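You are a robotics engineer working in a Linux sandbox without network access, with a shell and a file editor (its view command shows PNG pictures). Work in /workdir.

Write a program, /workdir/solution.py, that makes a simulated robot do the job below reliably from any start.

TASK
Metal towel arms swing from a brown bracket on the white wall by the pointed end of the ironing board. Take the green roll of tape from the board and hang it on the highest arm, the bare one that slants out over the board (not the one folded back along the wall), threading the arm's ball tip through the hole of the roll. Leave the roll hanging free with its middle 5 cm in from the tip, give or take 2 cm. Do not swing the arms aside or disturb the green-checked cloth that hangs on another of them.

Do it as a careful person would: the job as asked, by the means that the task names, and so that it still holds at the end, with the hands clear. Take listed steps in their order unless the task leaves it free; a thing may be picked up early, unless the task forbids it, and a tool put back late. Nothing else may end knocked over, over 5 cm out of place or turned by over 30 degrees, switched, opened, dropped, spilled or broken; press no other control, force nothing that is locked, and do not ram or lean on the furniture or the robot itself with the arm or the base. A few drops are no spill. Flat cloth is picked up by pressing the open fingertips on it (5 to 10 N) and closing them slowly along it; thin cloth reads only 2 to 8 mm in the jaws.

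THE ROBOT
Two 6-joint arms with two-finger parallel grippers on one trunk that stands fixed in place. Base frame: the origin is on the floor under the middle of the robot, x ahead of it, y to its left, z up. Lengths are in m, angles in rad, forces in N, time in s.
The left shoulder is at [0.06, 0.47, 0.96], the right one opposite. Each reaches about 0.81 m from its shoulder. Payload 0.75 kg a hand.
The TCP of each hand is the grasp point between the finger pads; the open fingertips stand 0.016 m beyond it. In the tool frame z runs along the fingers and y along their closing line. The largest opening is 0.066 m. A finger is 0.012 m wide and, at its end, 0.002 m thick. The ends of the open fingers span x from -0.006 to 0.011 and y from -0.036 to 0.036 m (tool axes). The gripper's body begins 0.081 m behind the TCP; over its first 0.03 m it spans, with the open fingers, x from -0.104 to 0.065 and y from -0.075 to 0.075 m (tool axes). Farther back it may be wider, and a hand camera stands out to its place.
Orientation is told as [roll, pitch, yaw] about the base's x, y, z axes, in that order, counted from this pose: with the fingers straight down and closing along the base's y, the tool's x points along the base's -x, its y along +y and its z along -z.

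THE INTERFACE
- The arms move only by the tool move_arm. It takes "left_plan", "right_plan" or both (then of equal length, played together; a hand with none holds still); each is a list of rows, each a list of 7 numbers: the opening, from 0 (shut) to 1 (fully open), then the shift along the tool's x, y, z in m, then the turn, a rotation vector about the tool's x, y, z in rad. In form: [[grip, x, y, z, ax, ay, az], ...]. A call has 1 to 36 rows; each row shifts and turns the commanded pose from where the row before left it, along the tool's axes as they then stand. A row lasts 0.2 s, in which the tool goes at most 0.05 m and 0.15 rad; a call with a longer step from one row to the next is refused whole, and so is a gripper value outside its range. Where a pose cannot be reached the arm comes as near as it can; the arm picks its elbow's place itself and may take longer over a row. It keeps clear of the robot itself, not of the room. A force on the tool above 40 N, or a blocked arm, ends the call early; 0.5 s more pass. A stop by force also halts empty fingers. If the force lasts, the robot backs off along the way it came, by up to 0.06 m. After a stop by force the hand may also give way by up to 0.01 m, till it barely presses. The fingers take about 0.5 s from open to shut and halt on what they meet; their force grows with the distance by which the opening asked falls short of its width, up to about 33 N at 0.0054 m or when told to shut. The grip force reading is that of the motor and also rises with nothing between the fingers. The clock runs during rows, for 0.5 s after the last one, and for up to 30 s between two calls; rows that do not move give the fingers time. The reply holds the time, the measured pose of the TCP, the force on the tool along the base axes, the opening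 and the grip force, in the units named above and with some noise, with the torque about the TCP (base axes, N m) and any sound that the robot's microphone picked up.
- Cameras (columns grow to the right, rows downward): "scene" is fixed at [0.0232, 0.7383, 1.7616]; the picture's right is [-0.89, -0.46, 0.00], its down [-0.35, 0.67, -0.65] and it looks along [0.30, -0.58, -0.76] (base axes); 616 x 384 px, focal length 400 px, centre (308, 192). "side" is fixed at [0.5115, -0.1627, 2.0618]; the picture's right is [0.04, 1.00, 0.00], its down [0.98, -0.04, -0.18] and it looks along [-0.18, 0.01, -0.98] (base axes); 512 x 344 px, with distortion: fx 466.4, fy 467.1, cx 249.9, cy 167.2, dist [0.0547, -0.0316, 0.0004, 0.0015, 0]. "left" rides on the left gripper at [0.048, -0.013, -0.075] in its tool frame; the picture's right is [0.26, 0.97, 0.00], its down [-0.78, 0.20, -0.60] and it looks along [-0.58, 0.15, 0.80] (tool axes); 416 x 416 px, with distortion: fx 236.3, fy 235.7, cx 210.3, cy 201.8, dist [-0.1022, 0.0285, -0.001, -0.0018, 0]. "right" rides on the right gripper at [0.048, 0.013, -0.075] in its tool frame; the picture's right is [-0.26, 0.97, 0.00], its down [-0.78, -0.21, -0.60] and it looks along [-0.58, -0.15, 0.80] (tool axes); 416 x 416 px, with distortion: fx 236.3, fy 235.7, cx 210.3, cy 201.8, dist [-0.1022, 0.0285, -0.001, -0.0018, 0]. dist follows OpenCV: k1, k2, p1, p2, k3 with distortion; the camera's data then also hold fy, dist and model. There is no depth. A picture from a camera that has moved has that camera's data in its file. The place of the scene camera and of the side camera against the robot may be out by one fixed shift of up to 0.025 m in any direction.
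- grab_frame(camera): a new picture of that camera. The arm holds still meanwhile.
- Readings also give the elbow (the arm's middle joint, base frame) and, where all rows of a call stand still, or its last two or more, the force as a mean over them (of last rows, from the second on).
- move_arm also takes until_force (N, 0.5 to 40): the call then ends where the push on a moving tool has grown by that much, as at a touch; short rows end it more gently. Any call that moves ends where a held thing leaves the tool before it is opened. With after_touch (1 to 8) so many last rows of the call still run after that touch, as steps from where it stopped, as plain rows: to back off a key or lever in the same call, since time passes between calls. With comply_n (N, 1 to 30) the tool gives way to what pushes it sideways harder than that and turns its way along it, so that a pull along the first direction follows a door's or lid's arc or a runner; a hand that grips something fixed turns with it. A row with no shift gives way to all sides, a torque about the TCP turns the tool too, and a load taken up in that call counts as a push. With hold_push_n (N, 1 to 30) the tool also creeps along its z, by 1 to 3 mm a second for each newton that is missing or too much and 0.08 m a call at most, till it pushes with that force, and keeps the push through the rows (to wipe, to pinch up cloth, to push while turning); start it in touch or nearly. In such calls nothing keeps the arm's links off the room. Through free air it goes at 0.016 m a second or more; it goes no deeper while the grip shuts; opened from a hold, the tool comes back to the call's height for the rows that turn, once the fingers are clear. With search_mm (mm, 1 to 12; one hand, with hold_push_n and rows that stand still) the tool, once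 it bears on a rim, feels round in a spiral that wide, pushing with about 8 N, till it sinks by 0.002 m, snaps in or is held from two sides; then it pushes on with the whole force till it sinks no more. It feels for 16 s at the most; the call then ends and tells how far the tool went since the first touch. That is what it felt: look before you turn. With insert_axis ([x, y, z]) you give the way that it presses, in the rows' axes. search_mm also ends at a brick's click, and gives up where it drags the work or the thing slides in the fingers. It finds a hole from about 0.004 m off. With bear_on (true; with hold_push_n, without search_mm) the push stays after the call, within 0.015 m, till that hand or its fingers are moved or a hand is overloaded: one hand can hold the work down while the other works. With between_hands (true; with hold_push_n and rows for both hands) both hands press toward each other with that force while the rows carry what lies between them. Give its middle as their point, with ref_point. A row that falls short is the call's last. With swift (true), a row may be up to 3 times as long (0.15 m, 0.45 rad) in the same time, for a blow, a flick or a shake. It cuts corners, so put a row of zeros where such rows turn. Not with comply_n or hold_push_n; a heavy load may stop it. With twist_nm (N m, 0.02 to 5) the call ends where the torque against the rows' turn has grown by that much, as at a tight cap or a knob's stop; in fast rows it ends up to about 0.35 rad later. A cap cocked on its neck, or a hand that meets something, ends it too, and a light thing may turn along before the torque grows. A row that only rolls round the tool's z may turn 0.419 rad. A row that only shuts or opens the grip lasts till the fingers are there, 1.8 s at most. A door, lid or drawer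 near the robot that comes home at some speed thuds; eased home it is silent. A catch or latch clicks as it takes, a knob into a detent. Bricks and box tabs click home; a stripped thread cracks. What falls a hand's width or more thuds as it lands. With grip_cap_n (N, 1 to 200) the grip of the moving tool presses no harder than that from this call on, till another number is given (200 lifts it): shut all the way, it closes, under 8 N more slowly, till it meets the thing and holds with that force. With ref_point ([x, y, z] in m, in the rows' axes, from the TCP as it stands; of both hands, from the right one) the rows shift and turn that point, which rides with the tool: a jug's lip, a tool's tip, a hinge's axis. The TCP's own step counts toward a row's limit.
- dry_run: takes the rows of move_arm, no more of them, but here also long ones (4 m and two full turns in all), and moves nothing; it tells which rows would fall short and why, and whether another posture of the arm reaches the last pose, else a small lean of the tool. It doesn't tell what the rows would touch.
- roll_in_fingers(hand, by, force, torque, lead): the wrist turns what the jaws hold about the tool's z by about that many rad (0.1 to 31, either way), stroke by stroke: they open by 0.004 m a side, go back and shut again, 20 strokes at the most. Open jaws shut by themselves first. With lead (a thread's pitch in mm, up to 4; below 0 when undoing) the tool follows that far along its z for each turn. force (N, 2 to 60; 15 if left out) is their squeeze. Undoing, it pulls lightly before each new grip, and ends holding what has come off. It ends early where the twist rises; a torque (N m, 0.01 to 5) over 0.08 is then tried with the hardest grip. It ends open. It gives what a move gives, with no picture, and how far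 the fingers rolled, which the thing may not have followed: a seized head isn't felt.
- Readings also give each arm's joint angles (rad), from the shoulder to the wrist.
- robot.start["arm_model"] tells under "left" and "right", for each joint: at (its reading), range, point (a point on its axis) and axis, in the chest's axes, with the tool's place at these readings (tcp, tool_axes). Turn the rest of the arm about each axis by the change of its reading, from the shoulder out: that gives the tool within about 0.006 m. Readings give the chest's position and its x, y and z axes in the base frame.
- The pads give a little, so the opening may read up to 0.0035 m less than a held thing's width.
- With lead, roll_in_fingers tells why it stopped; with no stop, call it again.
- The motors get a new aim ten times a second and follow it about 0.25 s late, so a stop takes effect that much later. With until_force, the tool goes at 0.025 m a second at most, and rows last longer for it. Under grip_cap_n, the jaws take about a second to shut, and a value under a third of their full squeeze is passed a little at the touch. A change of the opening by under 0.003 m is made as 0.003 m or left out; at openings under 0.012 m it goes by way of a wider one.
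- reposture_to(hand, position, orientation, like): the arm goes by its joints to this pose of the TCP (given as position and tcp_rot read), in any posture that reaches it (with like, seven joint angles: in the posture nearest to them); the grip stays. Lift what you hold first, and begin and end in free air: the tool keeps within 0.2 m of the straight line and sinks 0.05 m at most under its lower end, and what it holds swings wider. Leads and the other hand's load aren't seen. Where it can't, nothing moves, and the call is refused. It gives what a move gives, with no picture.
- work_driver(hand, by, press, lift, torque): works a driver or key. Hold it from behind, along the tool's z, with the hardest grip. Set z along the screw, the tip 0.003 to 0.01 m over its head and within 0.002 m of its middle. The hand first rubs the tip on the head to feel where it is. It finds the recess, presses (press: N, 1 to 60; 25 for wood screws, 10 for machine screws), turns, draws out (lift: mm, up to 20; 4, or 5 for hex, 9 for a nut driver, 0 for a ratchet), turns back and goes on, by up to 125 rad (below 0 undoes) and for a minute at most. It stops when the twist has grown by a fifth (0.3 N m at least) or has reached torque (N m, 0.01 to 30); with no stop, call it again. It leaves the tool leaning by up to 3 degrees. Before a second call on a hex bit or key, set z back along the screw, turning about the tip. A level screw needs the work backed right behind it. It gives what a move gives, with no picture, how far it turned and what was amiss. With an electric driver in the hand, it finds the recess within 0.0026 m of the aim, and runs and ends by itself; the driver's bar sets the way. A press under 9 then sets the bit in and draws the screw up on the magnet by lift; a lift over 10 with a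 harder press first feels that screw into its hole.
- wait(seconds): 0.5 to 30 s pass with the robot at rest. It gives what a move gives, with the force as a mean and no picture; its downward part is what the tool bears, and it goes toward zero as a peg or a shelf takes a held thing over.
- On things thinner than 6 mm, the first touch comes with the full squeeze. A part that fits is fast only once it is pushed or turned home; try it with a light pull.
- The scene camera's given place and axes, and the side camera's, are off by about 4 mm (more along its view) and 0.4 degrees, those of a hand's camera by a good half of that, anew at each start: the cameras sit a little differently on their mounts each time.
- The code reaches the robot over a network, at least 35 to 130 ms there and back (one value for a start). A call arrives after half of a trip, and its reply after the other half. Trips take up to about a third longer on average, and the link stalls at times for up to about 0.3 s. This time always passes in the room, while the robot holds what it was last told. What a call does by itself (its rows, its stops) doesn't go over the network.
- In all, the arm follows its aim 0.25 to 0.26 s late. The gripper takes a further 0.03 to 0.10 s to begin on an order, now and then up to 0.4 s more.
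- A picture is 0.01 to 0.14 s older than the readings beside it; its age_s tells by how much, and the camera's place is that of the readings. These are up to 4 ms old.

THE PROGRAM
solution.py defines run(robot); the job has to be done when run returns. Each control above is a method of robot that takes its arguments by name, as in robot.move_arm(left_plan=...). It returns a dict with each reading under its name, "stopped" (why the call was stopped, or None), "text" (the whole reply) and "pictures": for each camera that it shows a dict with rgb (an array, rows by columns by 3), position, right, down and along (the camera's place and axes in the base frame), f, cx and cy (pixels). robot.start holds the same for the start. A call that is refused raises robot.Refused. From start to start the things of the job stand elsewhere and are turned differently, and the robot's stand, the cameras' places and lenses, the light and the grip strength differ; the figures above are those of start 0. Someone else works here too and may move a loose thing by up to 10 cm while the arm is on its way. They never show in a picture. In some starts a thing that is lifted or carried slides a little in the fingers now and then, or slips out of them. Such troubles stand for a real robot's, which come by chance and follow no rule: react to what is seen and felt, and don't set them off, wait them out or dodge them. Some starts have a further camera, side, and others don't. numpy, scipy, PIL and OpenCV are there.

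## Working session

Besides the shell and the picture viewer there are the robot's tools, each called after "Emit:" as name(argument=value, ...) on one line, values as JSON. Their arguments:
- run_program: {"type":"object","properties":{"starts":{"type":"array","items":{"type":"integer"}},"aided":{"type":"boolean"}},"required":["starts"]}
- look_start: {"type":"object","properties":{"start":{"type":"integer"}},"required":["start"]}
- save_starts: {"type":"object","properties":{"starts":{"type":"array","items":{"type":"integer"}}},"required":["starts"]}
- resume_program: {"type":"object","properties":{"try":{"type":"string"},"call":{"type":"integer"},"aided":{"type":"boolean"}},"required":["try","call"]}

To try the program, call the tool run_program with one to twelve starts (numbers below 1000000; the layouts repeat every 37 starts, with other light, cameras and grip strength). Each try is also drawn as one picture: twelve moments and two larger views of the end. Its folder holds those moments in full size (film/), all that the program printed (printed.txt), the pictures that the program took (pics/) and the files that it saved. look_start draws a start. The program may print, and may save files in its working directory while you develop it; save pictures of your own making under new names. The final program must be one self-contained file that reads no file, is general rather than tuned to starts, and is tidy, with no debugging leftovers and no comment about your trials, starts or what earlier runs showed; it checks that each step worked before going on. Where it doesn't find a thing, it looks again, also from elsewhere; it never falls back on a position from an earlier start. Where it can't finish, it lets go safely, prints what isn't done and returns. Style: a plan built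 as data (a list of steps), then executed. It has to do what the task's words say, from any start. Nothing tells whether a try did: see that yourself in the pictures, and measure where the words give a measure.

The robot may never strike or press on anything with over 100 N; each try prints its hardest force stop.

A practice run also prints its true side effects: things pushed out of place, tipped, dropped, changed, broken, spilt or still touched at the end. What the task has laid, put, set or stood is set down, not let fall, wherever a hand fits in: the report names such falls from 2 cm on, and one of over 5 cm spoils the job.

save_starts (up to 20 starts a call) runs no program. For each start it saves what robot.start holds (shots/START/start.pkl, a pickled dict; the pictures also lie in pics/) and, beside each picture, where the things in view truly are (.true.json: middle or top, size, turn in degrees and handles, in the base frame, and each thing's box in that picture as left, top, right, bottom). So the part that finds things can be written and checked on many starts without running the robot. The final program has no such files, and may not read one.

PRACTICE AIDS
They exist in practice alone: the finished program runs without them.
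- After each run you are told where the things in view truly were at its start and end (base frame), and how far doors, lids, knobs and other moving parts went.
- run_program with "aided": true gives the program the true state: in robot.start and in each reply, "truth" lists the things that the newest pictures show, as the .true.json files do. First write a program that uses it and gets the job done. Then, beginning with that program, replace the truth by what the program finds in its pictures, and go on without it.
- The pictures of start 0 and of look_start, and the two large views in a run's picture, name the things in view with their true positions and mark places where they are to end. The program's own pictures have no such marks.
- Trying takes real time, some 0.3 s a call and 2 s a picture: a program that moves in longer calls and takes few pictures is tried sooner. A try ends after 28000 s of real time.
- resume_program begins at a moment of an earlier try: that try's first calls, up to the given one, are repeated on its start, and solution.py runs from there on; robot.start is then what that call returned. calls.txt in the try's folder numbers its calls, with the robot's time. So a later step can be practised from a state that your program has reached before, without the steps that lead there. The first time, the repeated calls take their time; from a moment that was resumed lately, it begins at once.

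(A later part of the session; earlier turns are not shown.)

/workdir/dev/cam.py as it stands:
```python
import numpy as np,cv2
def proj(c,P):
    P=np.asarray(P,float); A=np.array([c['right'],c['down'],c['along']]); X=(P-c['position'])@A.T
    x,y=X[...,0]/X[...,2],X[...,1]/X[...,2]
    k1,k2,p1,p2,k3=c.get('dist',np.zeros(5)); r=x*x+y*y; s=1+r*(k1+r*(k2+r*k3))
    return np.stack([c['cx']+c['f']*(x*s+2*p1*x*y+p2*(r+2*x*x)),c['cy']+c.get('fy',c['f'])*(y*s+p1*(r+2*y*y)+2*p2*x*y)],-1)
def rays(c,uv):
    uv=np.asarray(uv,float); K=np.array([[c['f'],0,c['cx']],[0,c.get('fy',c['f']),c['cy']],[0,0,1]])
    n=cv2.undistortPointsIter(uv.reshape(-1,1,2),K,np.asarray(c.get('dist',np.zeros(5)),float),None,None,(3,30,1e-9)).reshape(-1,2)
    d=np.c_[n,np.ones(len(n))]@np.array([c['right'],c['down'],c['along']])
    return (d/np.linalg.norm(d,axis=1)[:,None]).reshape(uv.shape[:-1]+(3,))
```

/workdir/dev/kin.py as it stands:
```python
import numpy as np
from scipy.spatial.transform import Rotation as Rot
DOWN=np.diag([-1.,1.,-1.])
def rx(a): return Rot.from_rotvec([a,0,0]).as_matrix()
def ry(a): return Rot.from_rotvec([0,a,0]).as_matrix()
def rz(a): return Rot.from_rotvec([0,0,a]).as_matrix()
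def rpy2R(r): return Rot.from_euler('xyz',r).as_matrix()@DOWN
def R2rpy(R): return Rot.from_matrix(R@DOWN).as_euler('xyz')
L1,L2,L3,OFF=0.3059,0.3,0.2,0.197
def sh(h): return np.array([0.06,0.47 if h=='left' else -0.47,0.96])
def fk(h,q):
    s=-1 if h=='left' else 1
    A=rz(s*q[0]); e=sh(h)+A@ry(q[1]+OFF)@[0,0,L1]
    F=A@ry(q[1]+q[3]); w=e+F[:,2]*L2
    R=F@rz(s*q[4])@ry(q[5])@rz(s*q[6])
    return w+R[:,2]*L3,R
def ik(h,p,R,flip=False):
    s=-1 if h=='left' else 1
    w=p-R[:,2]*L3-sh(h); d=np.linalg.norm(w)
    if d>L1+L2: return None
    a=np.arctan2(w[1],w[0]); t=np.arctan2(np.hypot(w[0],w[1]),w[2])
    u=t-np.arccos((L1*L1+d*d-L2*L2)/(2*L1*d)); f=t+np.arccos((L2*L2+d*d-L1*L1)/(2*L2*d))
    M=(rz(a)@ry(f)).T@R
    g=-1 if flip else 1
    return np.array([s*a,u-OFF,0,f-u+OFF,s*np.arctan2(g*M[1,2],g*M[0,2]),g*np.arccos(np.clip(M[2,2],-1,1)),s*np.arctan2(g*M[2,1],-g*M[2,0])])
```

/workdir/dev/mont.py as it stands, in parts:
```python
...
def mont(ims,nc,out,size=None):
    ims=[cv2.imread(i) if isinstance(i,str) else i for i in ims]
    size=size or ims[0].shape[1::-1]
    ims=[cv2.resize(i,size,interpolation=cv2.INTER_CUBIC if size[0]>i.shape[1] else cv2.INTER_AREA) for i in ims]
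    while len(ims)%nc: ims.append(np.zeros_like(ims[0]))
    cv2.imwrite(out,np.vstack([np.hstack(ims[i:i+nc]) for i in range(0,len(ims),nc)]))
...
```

```bash
cd /workdir/dev; python3 - <<'E'
import pickle,numpy as np
from kin import *
np.set_printoptions(linewidth=220,suppress=True)
D=[pickle.load(open(f'../runs/004_start{s}/data.pkl','rb')) for s in (31,21,23)]
k=[0,1,3,4,5,6]
for i in range(len(D[0])):
    print(i,' | '.join(' '.join('%4d'%v for v in ((d[i][1]-d[i][0])[k]*1000).round())+' ; '+' '.join('%3d'%v for v in ((d[i][2]-fk('left',d[i][0])[0])*1000).round()) for d in D))
E
```

```text
0    1    9    3    0   12    2 ;  -1  -1  -6 |    1   43   -4    0   10    5 ;   6  -1 -20 |    3   39    1    0    3    3 ;   6  -2 -20
1   -3    1    6   -1   -3   -1 ;   0   2  -2 |   -3   33    4   -1   -3   -3 ;   5   1 -17 |   -3   31    0   -5    2   -1 ;   4   2 -16
2   -1    4   -1   -4   -2   -6 ;   1   1  -1 |   -4   25    5   -4   -9   -2 ;   5   2 -13 |    1   23    1   -7   -4    1 ;   4   1 -11
3   -4    5   -2   -1   -3   -3 ;   2   2  -1 |   -4   17    5   -3   -7   -5 ;   3   2  -9 |   -4   15    2   -3   -5   -7 ;   3   2  -7
4   -3    4   -1   -4   -3   -6 ;   1   2  -2 |   -5    9   -1   -4    1   -4 ;   1   3  -3 |   -3    7    8   -2   -6   -1 ;   1   2  -5
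5   -4    6    1   -5   -4   -3 ;   1   2  -3 |   -6    1    1   -2   -5   -5 ;   1   3   0 |   -6    3    0   -2    0   -9 ;   1   3  -1
6   -1    7    0   -6   -5    1 ;   2   2  -2 |   -3    7   -3   -1   -3   -3 ;   2   2  -1 |   -3    0    6   -3   -6   -3 ;   1   2  -1
7   -1    6    3   -4   -7   -4 ;   1   1  -3 |   -2    4    1   -2   -4    0 ;   1   1  -1 |   -1    8   -2   -4    0   -5 ;   2   1  -3
8    7   14   11    1    4    4 ;  -1  -3 -10 |    6   14    9   -1    8    6 ;  -2  -2 -10 |    4   19    6    6    8    1 ;   0  -3 -11
9    8   22   15   -3    5    7 ;  -1  -3 -16 |    3   22   12    5    5    2 ;   0  -3 -15 |    3   27   12    2    7    5 ;   0  -2 -17
10    6   30   15    3    4    3 ;   1  -4 -19 |    4   30   11    5    6   -1 ;   1  -3 -19 |    2   35   13    1    6    1 ;   1  -2 -22
11    5   36    7    0    5    7 ;   2  -4 -21 |    5   38   12   -1    9    7 ;   2  -3 -24 |    2   43    5    6    9   -1 ;   3  -2 -23
12    3   44    6    3    8    3 ;   4  -3 -24 |    6   41   17   -2    1    7 ;   3  -3 -26 |    6   46   10   -2    6    5 ;   4  -3 -26
13    5   45   13    1    4   -1 ;   4  -4 -27 |    5   43   11   -1    4    2 ;   4  -3 -26 |    0   47    6    6    7   -3 ;   5  -2 -26
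14    5   36   17    2   -2    5 ;   4  -3 -24 |    5   39   14    0    5    0 ;   4  -3 -24 |    3   44    8    2   10    2 ;   4  -2 -26
15   -3    8   -7   -3   -3   -3 ;   3   2  -1 |   -2    0    4   -3   -3   -5 ;   0   1  -1 |   -3    1    2   -1   -5   -6 ;   1   2   0
16    6   46   10    0    5    5 ;   5  -3 -27 |    3   46    3    0   14    2 ;   5  -2 -25 |    3   44   12    2   10    2 ;   4  -2 -27
17   -5    8  -14   -1    4   -5 ;   2   2   1 |   -5    5    2   -1   -5   -8 ;   2   3  -2 |   -5    3    5   -3   -7   -6 ;   1   3  -2
18    8   43   14    3    5    7 ;   4  -5 -26 |   -7   39   19    9    3   -5 ;   4   1 -26 |    3   44   15    5    5    0 ;   4  -3 -27
19    8   41   10    2    5    5 ;   5  -5 -24 |   -7   37   15    9    3   -7 ;   4   2 -24 |    1   43   12    5    5    0 ;   5  -3 -26
20    2   15    3  -16   11    4 ;  -1  -1 -14 |   -3    3   29    5    2  -18 ;  -3   3 -16 |   -3   12    6  -11   11    3 ;  -1   2 -13
21    3   12   -5  -12   -2   10 ;   0  -1  -7 |   -6    7   19    4   -2  -16 ;  -1   4 -13 |   -2   16   -3  -12    6   14 ;   1   2 -11
22    4    8    3  -10  -10    4 ;   0  -1  -7 |   -3   11   11    4   -5  -13 ;   1   3 -12 |    0   11    1   -3   -3    1 ;   1   1  -7
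23    1   10    5  -11   -3    7 ;  -1   0 -11 |   -2   14    3   -2   -3   -2 ;   1   3 -11 |   -1   17   -4   -9   -3    5 ;   1   1 -10
24    2   11   -1  -12   -5    9 ;   1   0  -7 |   -2   16   -5   -6    0   -5 ;   1   2  -9 |   -3   14  -10  -12    2    4 ;   2   2  -7
25    1    6    5   -7   -8    5 ;   0   1  -6 |   -3   17   -9   -7    1   -2 ;   2   3  -8 |   -3   17  -14  -14    1   12 ;   2   2  -6
26   -2   18   -3   -2   -6   -5 ;   2   2 -10 |   -2   14   -5   -2   -6   -7 ;   2   2  -7 |   -4   14   -7   -5    0   -3 ;   2   2  -7
27   -3   15   -6   -4   -5   -4 ;   2   3  -8 |   -1   11   -4   -6   -2    3 ;   1   2  -6 |   -1   15  -11  -13    0    8 ;   2   2  -6
28    3   23   -5   -2    5    2 ;  -1  -3 -14 |    3   21    4   -5    6    5 ;  -2  -2 -17 |    3   23   -2    2    5    5 ;  -2  -3 -15
29    3   31   -4   -7   11   12 ;  -2  -2 -22 |    3   29   -2   -7    8    5 ;  -2  -2 -21 |    3   31    5    0    8    1 ;  -3  -2 -25
30    5   39   -5  -12    9   16 ;  -1  -3 -27 |    2   37   -1   -5   14    7 ;  -2  -2 -28 |    5   39    6  -10   10   13 ;  -3  -3 -32
31    5   47    3   -2    8    1 ;  -1  -3 -36 |    5   45    3   -5    6    8 ;  -1  -3 -34 |    3   47    9    2    4    1 ;  -2  -3 -38
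32    4   55   10    4    2   -5 ;  -1  -3 -44 |    0   53   -1   -3    9    1 ;   0  -1 -38 |    2   55    3  -10   11    9 ;  -1  -2 -42
33    5   52   18   -7   -1    3 ;  -1  -3 -47 |    5   58    5   -9    6    7 ;  -1  -3 -45 |    1   59    7   -5   13    3 ;  -1  -2 -47
34    2   57   12    3    7   -1 ;   0  -2 -48 |    1   60    3    1   11    3 ;   1  -2 -46 |    2   55   15   -1    7   10 ;  -1  -2 -47
35   -2    7   -2    0   -1   -5 ;   1   2  -4 |    0   21  -16  -14    1    7 ;   2   1  -9 |   -2    5    7    2   -4   -9 ;   0   2  -6
36    4   55   22    5   -1   -3 ;  -1  -3 -49 |    1   57   12    5    7   -8 ;   0  -2 -47 |    2   52   27    8    0   -4 ;  -2  -2 -49
37    0   21  -28  -21    3   10 ;   3   1  -5 |   -2    5   14    2   -9   -9 ;   0   3  -8 |   -4   12   -4   -4   -2   -7 ;   2   3  -7
38    6   64   -6  -15   18   20 ;   0  -4 -46 |    4   57    8   -9    7   13 ;   0  -3 -46 |    4   53   26    3    0   -1 ;  -2  -3 -50
39    4   62  -11  -15   16   20 ;   1  -4 -42 |    4   55    1  -13    7   13 ;   1  -3 -42 |    4   52   20    1    0   -1 ;  -1  -2 -46
```

```bash
cd /workdir/dev; cat > rack.py <<'E'
import numpy as np,cv2
from cam import *
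ARMS=[(1.07,0.0,1.0),(0.98,np.radians(-40),0.7),(1.04,np.radians(75),0.35),(1.01,np.radians(68),0.35)]
LEN=0.365
CELL=0.003
GX=np.arange(-0.25,1.4,CELL); GY=np.arange(-1.2,0.9,CELL)
def plan_view(c,z):
    P=np.stack(np.broadcast_arrays(GX[:,None],GY[None,:],z),-1)
    X=(P-c['position'])@np.array([c['right'],c['down'],c['along']]).T
    uv=proj(c,P).astype(np.float32); h,w=c['rgb'].shape[:2]
    ok=(X[...,2]>0.05)&(np.hypot(X[...,0],X[...,1])<1.5*X[...,2])&(uv[...,0]>1)&(uv[...,0]<w-2)&(uv[...,1]>1)&(uv[...,1]<h-2)
    return cv2.remap(c['rgb'],uv[...,0],uv[...,1],cv2.INTER_LINEAR,borderMode=cv2.BORDER_REPLICATE),ok
def kern(b,s,sa=4.0):
    y,x=np.mgrid[-10:11,-10:11]; t=y*np.cos(b)+x*np.sin(b); n=-y*np.sin(b)+x*np.cos(b)
    g=np.exp(-t*t/(2*sa*sa)-n*n/(2*s*s)); k2=g*(1-n*n/s/s); k2-=g*k2.sum()/g.sum(); k1=g*n
    return (2*k2/np.abs(k2).sum()).astype(np.float32),(2*k1/np.abs(k1).sum()).astype(np.float32)
NB=18
def rod_maps(c,z):
    im,ok=plan_view(c,z); F=np.log(im.astype(np.float32)+20)
    L=F.mean(2); C=F[...,0]-F[...,2]
    grey=np.exp(-(cv2.GaussianBlur(C,(0,0),0.8)-0.08)**2/(2*0.3**2))
    out=[]
    for b in np.arange(NB)*np.pi/NB:
        r=0
        for s in (1.1,2.2):
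            k2,k1=kern(b,s); f=lambda I,k:cv2.filter2D(I,-1,k)
            r=np.maximum(r,np.hypot(f(L,k2),f(C,k2))-0.7*np.hypot(f(L,k1),f(C,k1)))
        out.append(np.clip(r/0.2,0,1)*ok*grey)
    out=np.array(out); out=np.clip(out-np.roll(out,NB//2,0)*0.7,0,1)
    inner=cv2.GaussianBlur(L,(0,0),1.6); 
    ring=np.sort([np.roll(inner,(round(6*np.cos(a)),round(6*np.sin(a))),(0,1)) for a in np.arange(8)*np.pi/4],0)[1]
    ball=np.clip((ring-inner)/0.3,0,1)*ok*(inner<np.log(110))
    return out,ball.astype(np.float32),ok
M=int(0.41/CELL)
def scores(c):
    maps=[rod_maps(c,z) for z,_,_ in ARMS]
    k=np.ones((2,2),np.uint8)
    heads=np.radians(np.arange(0,360,1.0)); best=None
    def at(I,d,r):
        i,j=np.round(d*r/CELL).astype(int); return I[M+i:I.shape[0]-M+i:2,M+j:I.shape[1]-M+j:2]
    maps=[(np.array([cv2.dilate(m,k) for m in R]),cv2.dilate(B,np.ones((4,4),np.uint8))) for R,B,ok in maps]
    S=[]
    for a in heads:
        s=0
        for (z,da,w),(R,B) in zip(ARMS,maps):
            d=np.array([np.cos(a+da),np.sin(a+da)]); I=R[round((a+da)/np.pi*NB)%NB]
            s=s+w*(sum(at(I,d,r) for r in np.linspace(0.04,LEN-0.02,12))/12+0.3*at(B,d,LEN)-0.2*at(I,d,LEN+0.03))
        S.append(s)
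    return np.array(S),heads
def peaks(c,n=3):
    S,heads=scores(c); out=[]
    for _ in range(n):
        k,i,j=np.unravel_index(S.argmax(),S.shape); out.append((float(S[k,i,j]),GX[M+2*i],GY[M+2*j],heads[k]))
        ks=np.arange(k-10,k+11)%len(heads); S[ks,max(i-8,0):i+9,max(j-8,0):j+9]=0
    return out
E
cat > data.py <<'E'
import pickle,json,glob,numpy as np
def load(s):
    d=pickle.load(open(f'/workdir/shots/{s}/start.pkl','rb')); T={}
    for f in glob.glob(f'/workdir/shots/{s}/pics/*.true.json'):
        for t in json.load(open(f))['things']: T[t['name']]=t
    return d,T
E
cat > t_rack.py <<'E'
from rack import *; from data import load
import sys,time
from multiprocessing import Pool
cv2.setNumThreads(1)
def f(s):
    d,T=load(s); a=T.get('top towel arm'); line='%2d'%s
    for cam in ('scene','side'):
        t=time.time(); P=peaks(d['pictures'][cam],2); sc,x,y,h=P[0]
        tip=np.array([x,y])+LEN*np.array([np.cos(h),np.sin(h)])
        if a:
            v=np.array(a['handles'][0][:2])-a['pivot'][:2]; e=tip-(a['pivot'][:2]+v/np.linalg.norm(v)*LEN)
            line+=' | %.2f/%.2f err %4.0f %4.0f mm %5.1f deg'%(sc,P[1][0],*e*1000,np.degrees(h-np.arctan2(v[1],v[0])))
        else: line+=' | %.2f/%.2f piv %.3f %.3f %.0f'%(sc,P[1][0],x,y,np.degrees(h))
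    return line+' %.1fs'%(time.time()-t)
with Pool(2) as p:
    for l in p.imap(f,range(40)): print(l)
E
time python3 t_rack.py
```

```text
 0 | 2.24/1.31 err   -5   17 mm   1.1 deg | 1.91/1.05 err   -1   16 mm   0.1 deg 9.2s
 1 | 2.48/1.32 err    9   18 mm   0.1 deg | 2.47/1.30 err   -1    7 mm   1.1 deg 9.4s
 2 | 2.68/1.42 err   -3  -10 mm   0.1 deg | 2.40/1.18 err    3   -4 mm   0.1 deg 9.3s
 3 | 2.68/1.29 err   13   21 mm   1.1 deg | 2.12/1.33 err    9    1 mm  -0.9 deg 9.2s
 4 | 2.34/1.21 err   11   -0 mm   0.1 deg | 1.88/1.15 err    1   -5 mm   1.1 deg 8.3s
 5 | 2.57/1.34 err    5   -0 mm   0.1 deg | 1.82/1.28 err    5   12 mm   0.1 deg 8.2s
 6 | 2.15/1.50 err   -5   13 mm   1.1 deg | 1.95/1.19 err  -13    6 mm   0.1 deg 10.0s
 7 | 2.17/1.42 err   -8   14 mm   1.0 deg | 2.34/1.22 err   -8    3 mm  -0.0 deg 10.3s
 8 | 2.09/1.34 err   -7   25 mm   1.1 deg | 2.39/1.15 err  -15    6 mm   0.1 deg 9.7s
 9 | 2.51/1.31 err   11   24 mm   0.1 deg | 2.25/1.22 err    5    6 mm   0.1 deg 10.0s
10 | 2.68/1.43 err  -11    7 mm   1.1 deg | 2.08/1.05 err  -13    6 mm   0.1 deg 10.0s
11 | 2.41/1.12 err   -7    9 mm   1.1 deg | 2.31/1.25 err  -13   -3 mm   1.1 deg 10.0s
12 | 2.13/1.35 err    1   13 mm   1.1 deg | 2.26/1.05 err    5   -6 mm   0.1 deg 9.7s
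13 | 2.30/1.20 err    5   -6 mm   0.1 deg | 2.18/1.12 err   -7   -6 mm   0.1 deg 9.6s
14 | 1.85/1.32 err   -5   20 mm   1.0 deg | 1.90/1.24 err   -5    9 mm  -0.0 deg 10.0s
15 | 2.37/1.41 piv 0.710 -0.204 141 | 2.11/1.17 piv 0.710 -0.204 140 10.3s
16 | 2.26/1.44 err   -5    1 mm   1.1 deg | 1.89/1.35 err  -13   -6 mm   0.1 deg 9.4s
17 | 2.66/1.46 err  -13   11 mm   1.1 deg | 2.11/1.19 err   -5    3 mm  -0.9 deg 9.5s
18 | 2.16/1.15 err   -5   20 mm  -0.0 deg | 2.39/1.26 err  -11    8 mm  -0.0 deg 8.5s
19 | 2.31/1.43 err    7   13 mm   1.1 deg | 1.64/1.18 err   -1   12 mm   0.1 deg 8.6s
20 | 2.43/1.63 piv 0.806 -0.210 140 | 1.21/1.20 piv 0.806 -0.204 141 9.8s
21 | 2.75/1.31 err   -3   11 mm   1.1 deg | 2.59/1.29 err    5   21 mm  -0.9 deg 9.5s
22 | 2.60/1.29 err  -13    7 mm   1.1 deg | 2.40/1.16 err  -15    6 mm   0.1 deg 9.2s
23 | 2.36/1.28 err    9   11 mm   1.1 deg | 2.57/1.35 err   11   15 mm  -0.9 deg 9.2s
24 | 1.79/1.36 err   13   15 mm   1.1 deg | 2.11/1.17 err   -1  -10 mm   0.1 deg 9.1s
25 | 2.74/1.38 err   -5   19 mm   1.1 deg | 1.92/1.29 err   -5   13 mm   1.1 deg 9.3s
26 | 2.44/1.38 err   17   12 mm   0.1 deg | 2.49/1.44 err   11   -0 mm   0.1 deg 9.5s
27 | 2.48/1.31 err    5   19 mm   1.1 deg | 2.36/1.18 err   -7    7 mm   1.1 deg 9.6s
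28 | 2.49/1.32 piv 0.722 -0.210 139 | 1.89/0.98 piv 0.716 -0.228 139 9.1s
29 | 2.37/1.41 err  -17   -9 mm   1.1 deg | 2.33/1.29 err   -7   14 mm   0.1 deg 8.8s
30 | 2.52/1.31 err    3   10 mm   0.1 deg | 1.87/1.12 err   -9   -2 mm   0.1 deg 8.9s
31 | 2.30/1.20 err   -7   10 mm   0.1 deg | 2.18/1.20 err  -13   -2 mm   0.1 deg 8.5s
32 | 2.64/1.27 err   19    9 mm   1.1 deg | 2.05/1.19 err   17   14 mm   0.1 deg 8.2s
33 | 2.17/1.32 err    1   13 mm   1.1 deg | 2.29/1.25 err    7   -5 mm   1.1 deg 8.3s
34 | 2.56/1.32 err   -7    7 mm   1.1 deg | 2.36/1.22 err   -5   11 mm  -0.9 deg 9.4s
35 | 1.85/1.46 err  -13  -36 mm   0.1 deg | 1.99/1.05 err    5   -6 mm   0.1 deg 9.5s
36 | 2.51/1.80 err  -17   23 mm   1.1 deg | 1.85/1.20 err   -7   10 mm   0.1 deg 9.0s
37 | 2.26/1.29 err    7   11 mm   1.1 deg | 2.15/1.22 err    5   10 mm   0.1 deg 9.0s
38 | 2.31/1.38 err   -7   25 mm   1.1 deg | 2.15/1.21 err   -9    6 mm   0.1 deg 8.4s
39 | 2.43/1.23 err   -7   -9 mm   1.1 deg | 2.36/1.33 err  -13   -3 mm   1.1 deg 8.7s
real	6m14.182s
user	12m0.556s
sys	0m13.014s
```

```bash
cd /workdir/dev; python3 - <<'E'
from kin import *; from cam import *; from data import load; from mont import mont
ims=[]
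for s in (1,3,4,5,9,12,16,25):
    d,T=load(s); h='left'; c=d['pictures'][h]; R=rpy2R(d[h+'_tcp_rot']); p=np.array(d[h+'_position'])
    im=cv2.resize(np.uint8(255*(c['rgb'][:,:,::-1]/255)**0.6),None,fx=3,fy=3,interpolation=cv2.INTER_CUBIC)
    P=np.array([[x,y,0.016] for x in (-0.006,0.006) for y in (-0.033,0.033)]+[[0,0,0]]+[[0,y,z] for y in (-0.033,0.033) for z in (0,-0.03,-0.06)])
    for u in proj(c,p+P@R.T): cv2.circle(im,tuple(np.int32((u+0.5)*3)),4,(0,0,255),-1)
    ims.append(im[300:800,200:1000])
mont(ims,4,'../v.png',(480,300))
E
```

```text
(no output)
```

View /workdir/v.png

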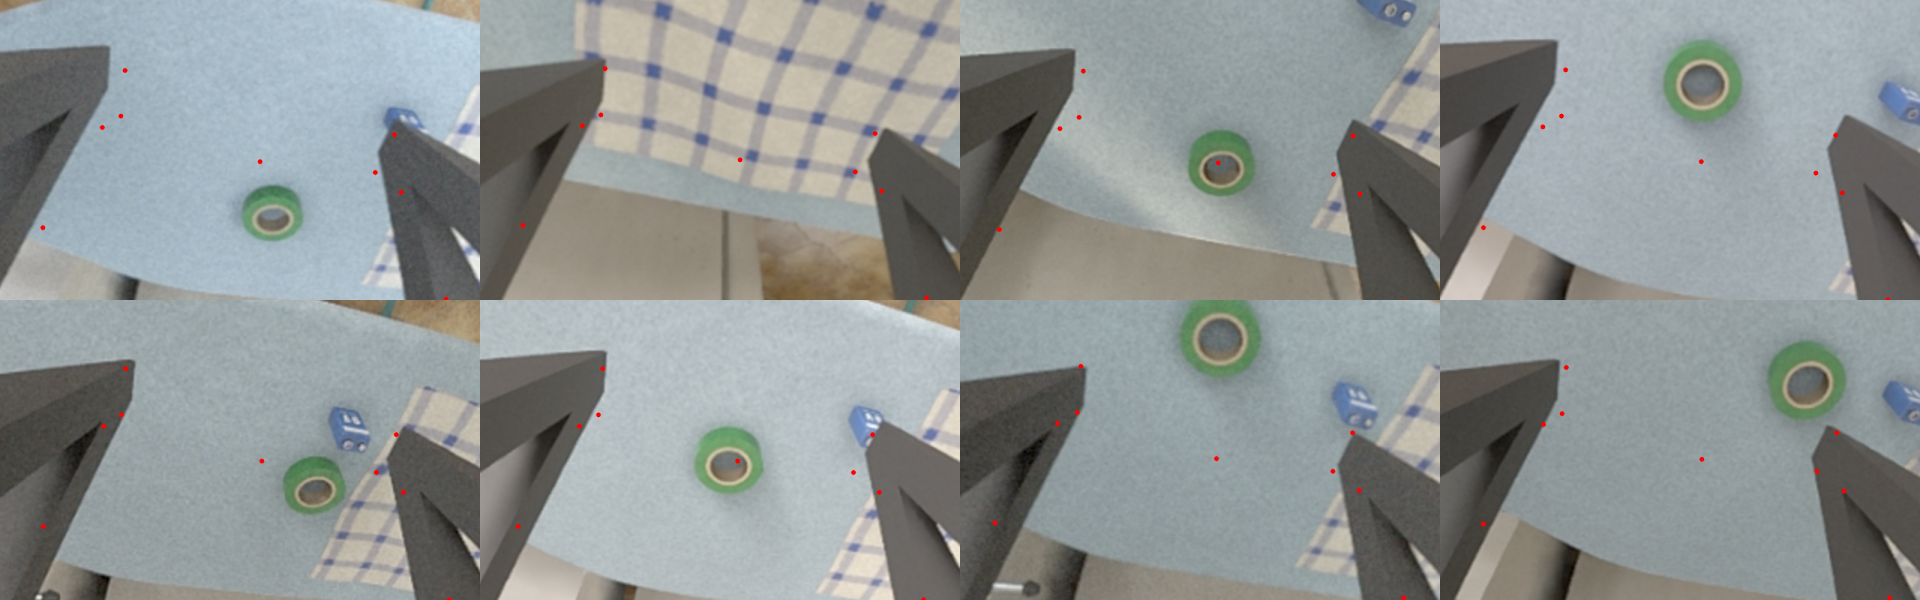

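```bash
cd /workdir/dev; cat > t_fing.py <<'E'
from kin import *; from cam import *; from data import load; from mont import mont
from scipy.optimize import least_squares as ls
from scipy.ndimage import gaussian_filter1d as g1
np.set_printoptions(precision=4,suppress=True,linewidth=170)
def outline(sh):
    xa,xb,zt,lo,ux,uy,th=sh; P=[];Q=[]
    for s in (-1,1):
        a=np.array([xa,s*0.033,zt]);b=np.array([xb,s*0.033,zt]);c=np.array([xb,s*(0.033+th),zt])
        for p0,p1,out,n in ((a,b,[0,-s,0.3],6),(a,a+[lo,0,-0.025],[-1,-s,0],8),(c,c+[ux,s*uy,-0.02],[1,0,0.5],8)):
            for t in np.linspace(0.15,0.85,n): P.append(p0+(p1-p0)*t);Q.append(P[-1]+1e-4*np.array(out))
    return np.array(P),np.array(Q)
V=[]
for s in range(40):
    d,T=load(s)
    for h in ('left','right'):
        c=dict(d['pictures'][h]); R=rpy2R(d[h+'_tcp_rot']); p=np.array(d[h+'_position'])
        for k in ('right','down','along'): c[k]=R.T@c[k]
        c['position']=R.T@(c['position']-p); c['L']=np.log(c['rgb'].astype(np.float32).mean(2)+20); V.append(c)
sh=np.array([-0.001,0.009,0.016,-0.006,0.002,0.012,0.002])
def edges(L,u,n,r):
    st=np.arange(-r,r+.1,.2); xy=(u[:,None]+n[:,None]*st[:,None]).astype(np.float32)
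    g=np.gradient(g1(cv2.remap(L,xy[...,0],xy[...,1],cv2.INTER_LINEAR),3,axis=1),axis=1)*5; k=g.argmax(1); return st[k],g.max(1)
T=np.zeros((len(V),3))
for r in (10,8,6,4,3,2):
    obs=[]
    for c,t in zip(V,T):
        P,Q=outline(sh); u=proj(c,P+t); n=proj(c,Q+t)-u; n/=np.linalg.norm(n,axis=1)[:,None]
        o,g=edges(c['L'],u,n,r); obs.append((u+n*o[:,None],n,g>0.15))
    def r1(i,P,t): return np.r_[((proj(V[i],P+t)-obs[i][0])*obs[i][1]).sum(1)*obs[i][2],t/0.004]
    good=[i for i in range(len(V)) if obs[i][2].mean()>0.8]
    for it in range(6):
        P=outline(sh)[0]
        for i in range(len(V)): T[i]=ls(lambda t:r1(i,P,t),T[i],loss='soft_l1',f_scale=0.4,x_scale=0.001).x
        m=T[good].mean(0); T[:,0]-=m[0]; T[:,2]-=m[2]; sh[:2]+=m[0]; sh[2]+=m[2]
        def f(s):
            P=outline(s)[0]; return np.r_[np.concatenate([r1(i,P,T[i]) for i in good]),(s[4]-0.002)*1e4]
        sh=ls(f,sh,loss='soft_l1',f_scale=0.4,x_scale=0.001).x
    print(r,len(good),sh,'res',np.median(np.abs(f(sh))),'T mean',T[good].mean(0),'sd',T[good].std(0),np.abs(T[good]).max(0))
ims=[]
for i in good[:3]+good[-3:]:
    c=V[i]; im=cv2.resize(np.uint8(255*(c['rgb'][:,:,::-1]/255)**0.6),None,fx=3,fy=3,interpolation=cv2.INTER_CUBIC)
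    for u in proj(c,outline(sh)[0]+T[i]): cv2.circle(im,tuple(np.int32((u+0.5)*3)),3,(0,0,255),-1)
    ims.append(im[300:800,100:1150])
mont(ims,3,'../v.png',(630,300))
# pole foot and table corners
for s,cam,uv in ((0,'scene',[(510,266),(548,132),(425,104)]),(3,'scene',[(475,160),(226,110)]),(6,'scene',[(432,170),(223,137),(530,368)]),(11,'scene',[(386,141),(167,116),(492,345)])):
    c=load(s)[0]['pictures'][cam]; d=rays(c,uv)
    for z in (0.80,0.83): print(s,z,(c['position']+d*((z-c['position'][2])/d[:,2:]))[:,:2].ravel())
E
python3 t_fing.py
```

```text
10 75 [-0.0011  0.0085  0.0161 -0.0047  0.0024  0.0195  0.0046] res 0.4426903382510483 T mean [-0.     -0.0001  0.    ] sd [0.0018 0.0017 0.0023] [0.0045 0.0039 0.0056]
8 76 [-0.0012  0.0085  0.0161 -0.0043  0.0027  0.0118 -0.0242] res 0.3409174931738672 T mean [-0.     -0.0001 -0.    ] sd [0.002  0.0016 0.0023] [0.0047 0.0038 0.0061]/workdir/dev/t_fing.py:34: RuntimeWarning: Mean of empty slice.
  m=T[good].mean(0); T[:,0]-=m[0]; T[:,2]-=m[2]; sh[:2]+=m[0]; sh[2]+=m[2]
numpy/_core/_methods.py:136: RuntimeWarning: invalid value encountered in divide
  ret = um.true_divide(
Traceback (most recent call last):
  File "/workdir/dev/t_fing.py", line 37, in <module>
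    sh=ls(f,sh,loss='soft_l1',f_scale=0.4,x_scale=0.001).x
       ~~^^^^^^^^^^^^^^^^^^^^^^^^^^^^^^^^^^^^^^^^^^^^^^^
ValueError: Initial guess is outside of provided bounds
```

View /workdir/v.png

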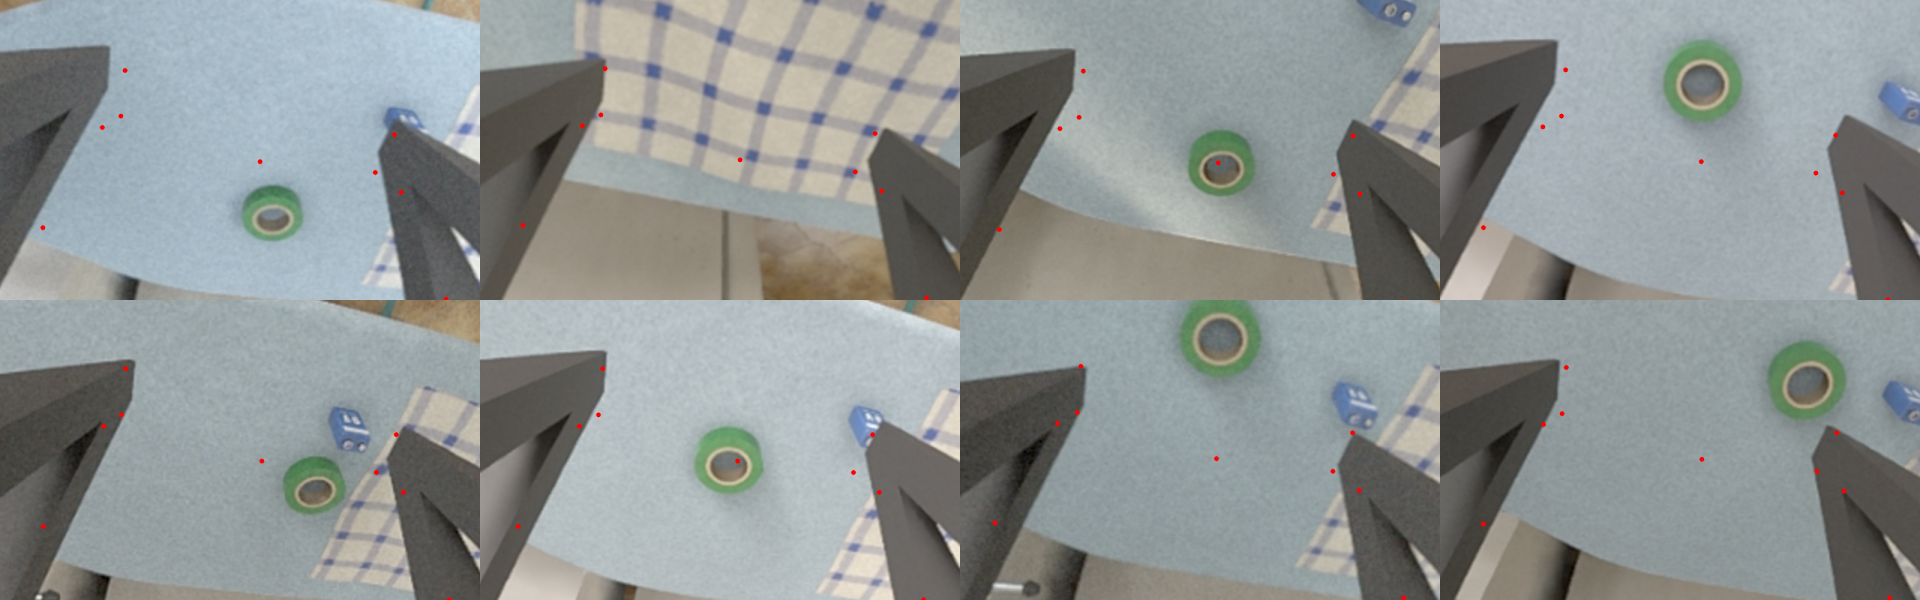

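```bash
cd /workdir/dev; sed -i 's/(s\[4\]-0.002)\*1e4\]/(s[6]-0.002)*1e5,(s[5]-0.012)*1e3]/' t_fing.py; python3 t_fing.py
```

```text
10 75 [-0.0011  0.0085  0.0161 -0.0047  0.0029  0.0126  0.002 ] res 0.4428888905278776 T mean [-0.     -0.0001 -0.    ] sd [0.0018 0.0017 0.0023] [0.0045 0.0039 0.0056]
8 78 [-0.0013  0.0082  0.0161 -0.0043  0.004  -0.0061  0.002 ] res 0.32203763870188434 T mean [ 0. -0. -0.] sd [0.002  0.0016 0.0024] [0.0046 0.0038 0.0063]
6 63 [-0.0012  0.0087  0.0162 -0.0042  0.0065  0.0233  0.002 ] res 0.30126841274914284 T mean [-0.     -0.0001  0.    ] sd [0.0019 0.0016 0.0024] [0.0047 0.0039 0.0059]/workdir/dev/t_fing.py:34: RuntimeWarning: Mean of empty slice.
  m=T[good].mean(0); T[:,0]-=m[0]; T[:,2]-=m[2]; sh[:2]+=m[0]; sh[2]+=m[2]
numpy/_core/_methods.py:136: RuntimeWarning: invalid value encountered in divide
  ret = um.true_divide(
Traceback (most recent call last):
  File "/workdir/dev/t_fing.py", line 37, in <module>
    sh=ls(f,sh,loss='soft_l1',f_scale=0.4,x_scale=0.001).x
       ~~^^^^^^^^^^^^^^^^^^^^^^^^^^^^^^^^^^^^^^^^^^^^^^^
ValueError: Initial guess is outside of provided bounds
```

View /workdir/v.png

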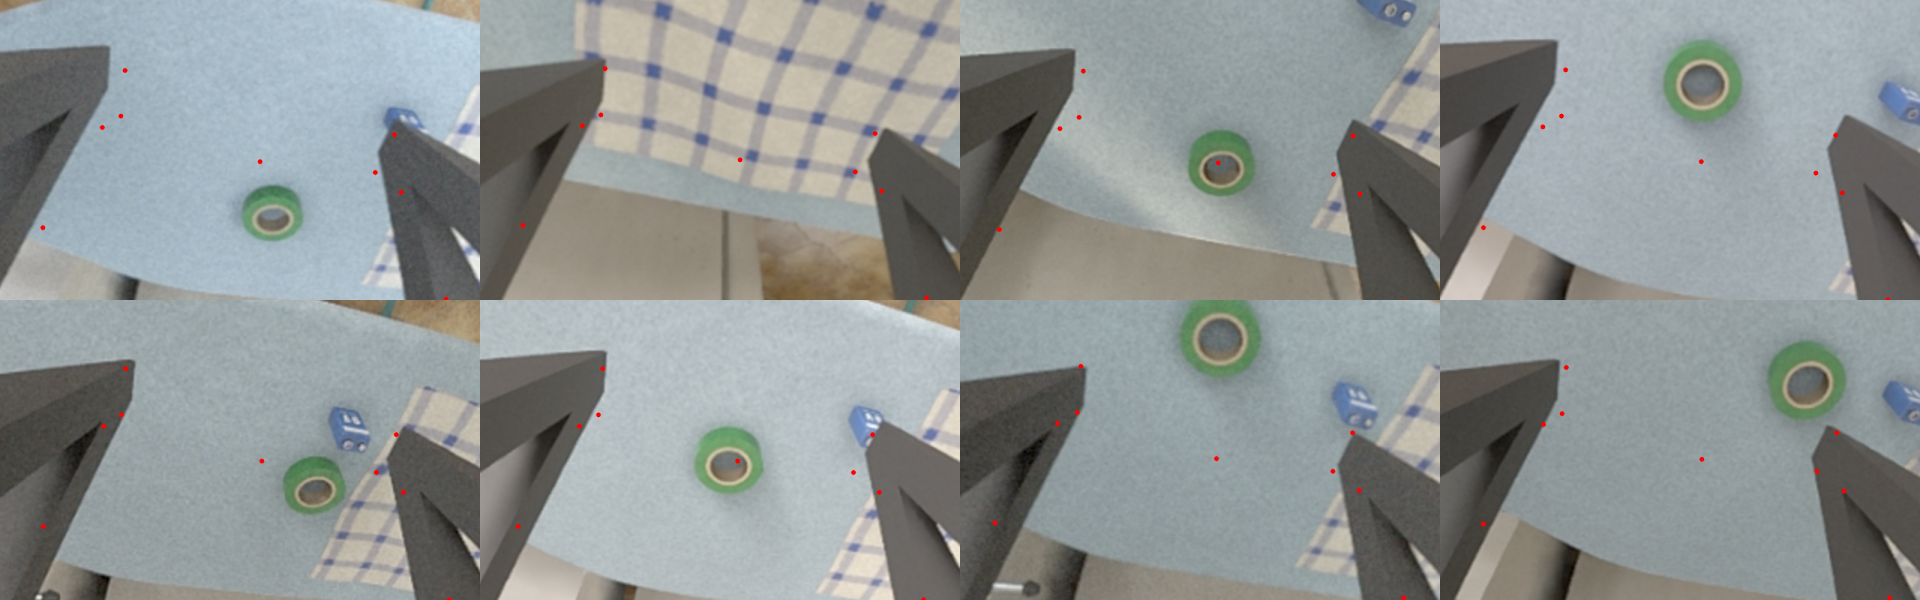

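```bash
cd /workdir/dev; python3 - <<'E'
s=open('t_fing.py').read()
s=s.replace("P=[];Q=[]","P=[];Q=[];U=[]").replace("Q.append(P[-1]+1e-4*np.array(out))","Q.append(P[-1]+1e-4*np.array(out));U.append(P[-1]+0.01*(p1-p0))").replace("return np.array(P),np.array(Q)","return np.array(P),np.array(Q),np.array(U)")
s=s.replace("P,Q=outline(sh); u=proj(c,P+t); n=proj(c,Q+t)-u;","P,Q,U=outline(sh); u=proj(c,P+t); n=(proj(c,U+t)-u)[:,::-1]*[1,-1]; n*=np.sign((n*(proj(c,Q+t)-u)).sum(1))[:,None];")
open('t_fing.py','w').write(s)
E
python3 t_fing.py
```

```text
10 74 [-0.001   0.0086  0.0159 -0.0046  0.0046  0.0072  0.002 ] res 0.2811797964224474 T mean [ 0.     -0.0001  0.    ] sd [0.0018 0.0016 0.0023] [0.0041 0.0036 0.0057]
8 78 [-0.0012  0.0084  0.0159 -0.0046  0.004   0.0087  0.002 ] res 0.29689741567639827 T mean [ 0. -0.  0.] sd [0.0019 0.0016 0.0023] [0.0048 0.0038 0.0059]
6 78 [-0.0012  0.0084  0.0158 -0.0046  0.0043  0.0077  0.002 ] res 0.25290883617000504 T mean [-0. -0.  0.] sd [0.0019 0.0016 0.0023] [0.0048 0.0038 0.0058]
4 77 [-0.0012  0.0084  0.0159 -0.0046  0.0045  0.0072  0.002 ] res 0.22433746269434113 T mean [-0. -0.  0.] sd [0.0019 0.0016 0.0023] [0.0047 0.0038 0.0058]
3 73 [-0.0013  0.0083  0.0159 -0.0046  0.0045  0.007   0.002 ] res 0.21757525012557402 T mean [-0. -0.  0.] sd [0.0019 0.0017 0.0023] [0.0046 0.0038 0.0056]
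2 73 [-0.0013  0.0084  0.0159 -0.0047  0.0045  0.0069  0.002 ] res 0.20918673447093053 T mean [ 0. -0. -0.] sd [0.0019 0.0017 0.0023] [0.0046 0.0038 0.0056]
0 0.8 [-0.2116 -0.0126 -0.2427 -0.6537  0.2035 -0.6103]
0 0.83 [-0.2043  0.0108 -0.2344 -0.6102  0.1979 -0.5682]
3 0.8 [-0.218  -0.0088  0.1718 -0.6222]
3 0.83 [-0.1868  0.0067  0.191  -0.5878]
6 0.8 [-0.249  -0.0266  0.1657 -0.6151  0.1489  0.583 ]
6 0.83 [-0.2123 -0.0004  0.1894 -0.5705  0.1731  0.59  ]
11 0.8 [-0.2507 -0.0241  0.1535 -0.6223  0.1674  0.5924]
11 0.83 [-0.2139  0.0024  0.177  -0.5761  0.1904  0.5987]
```

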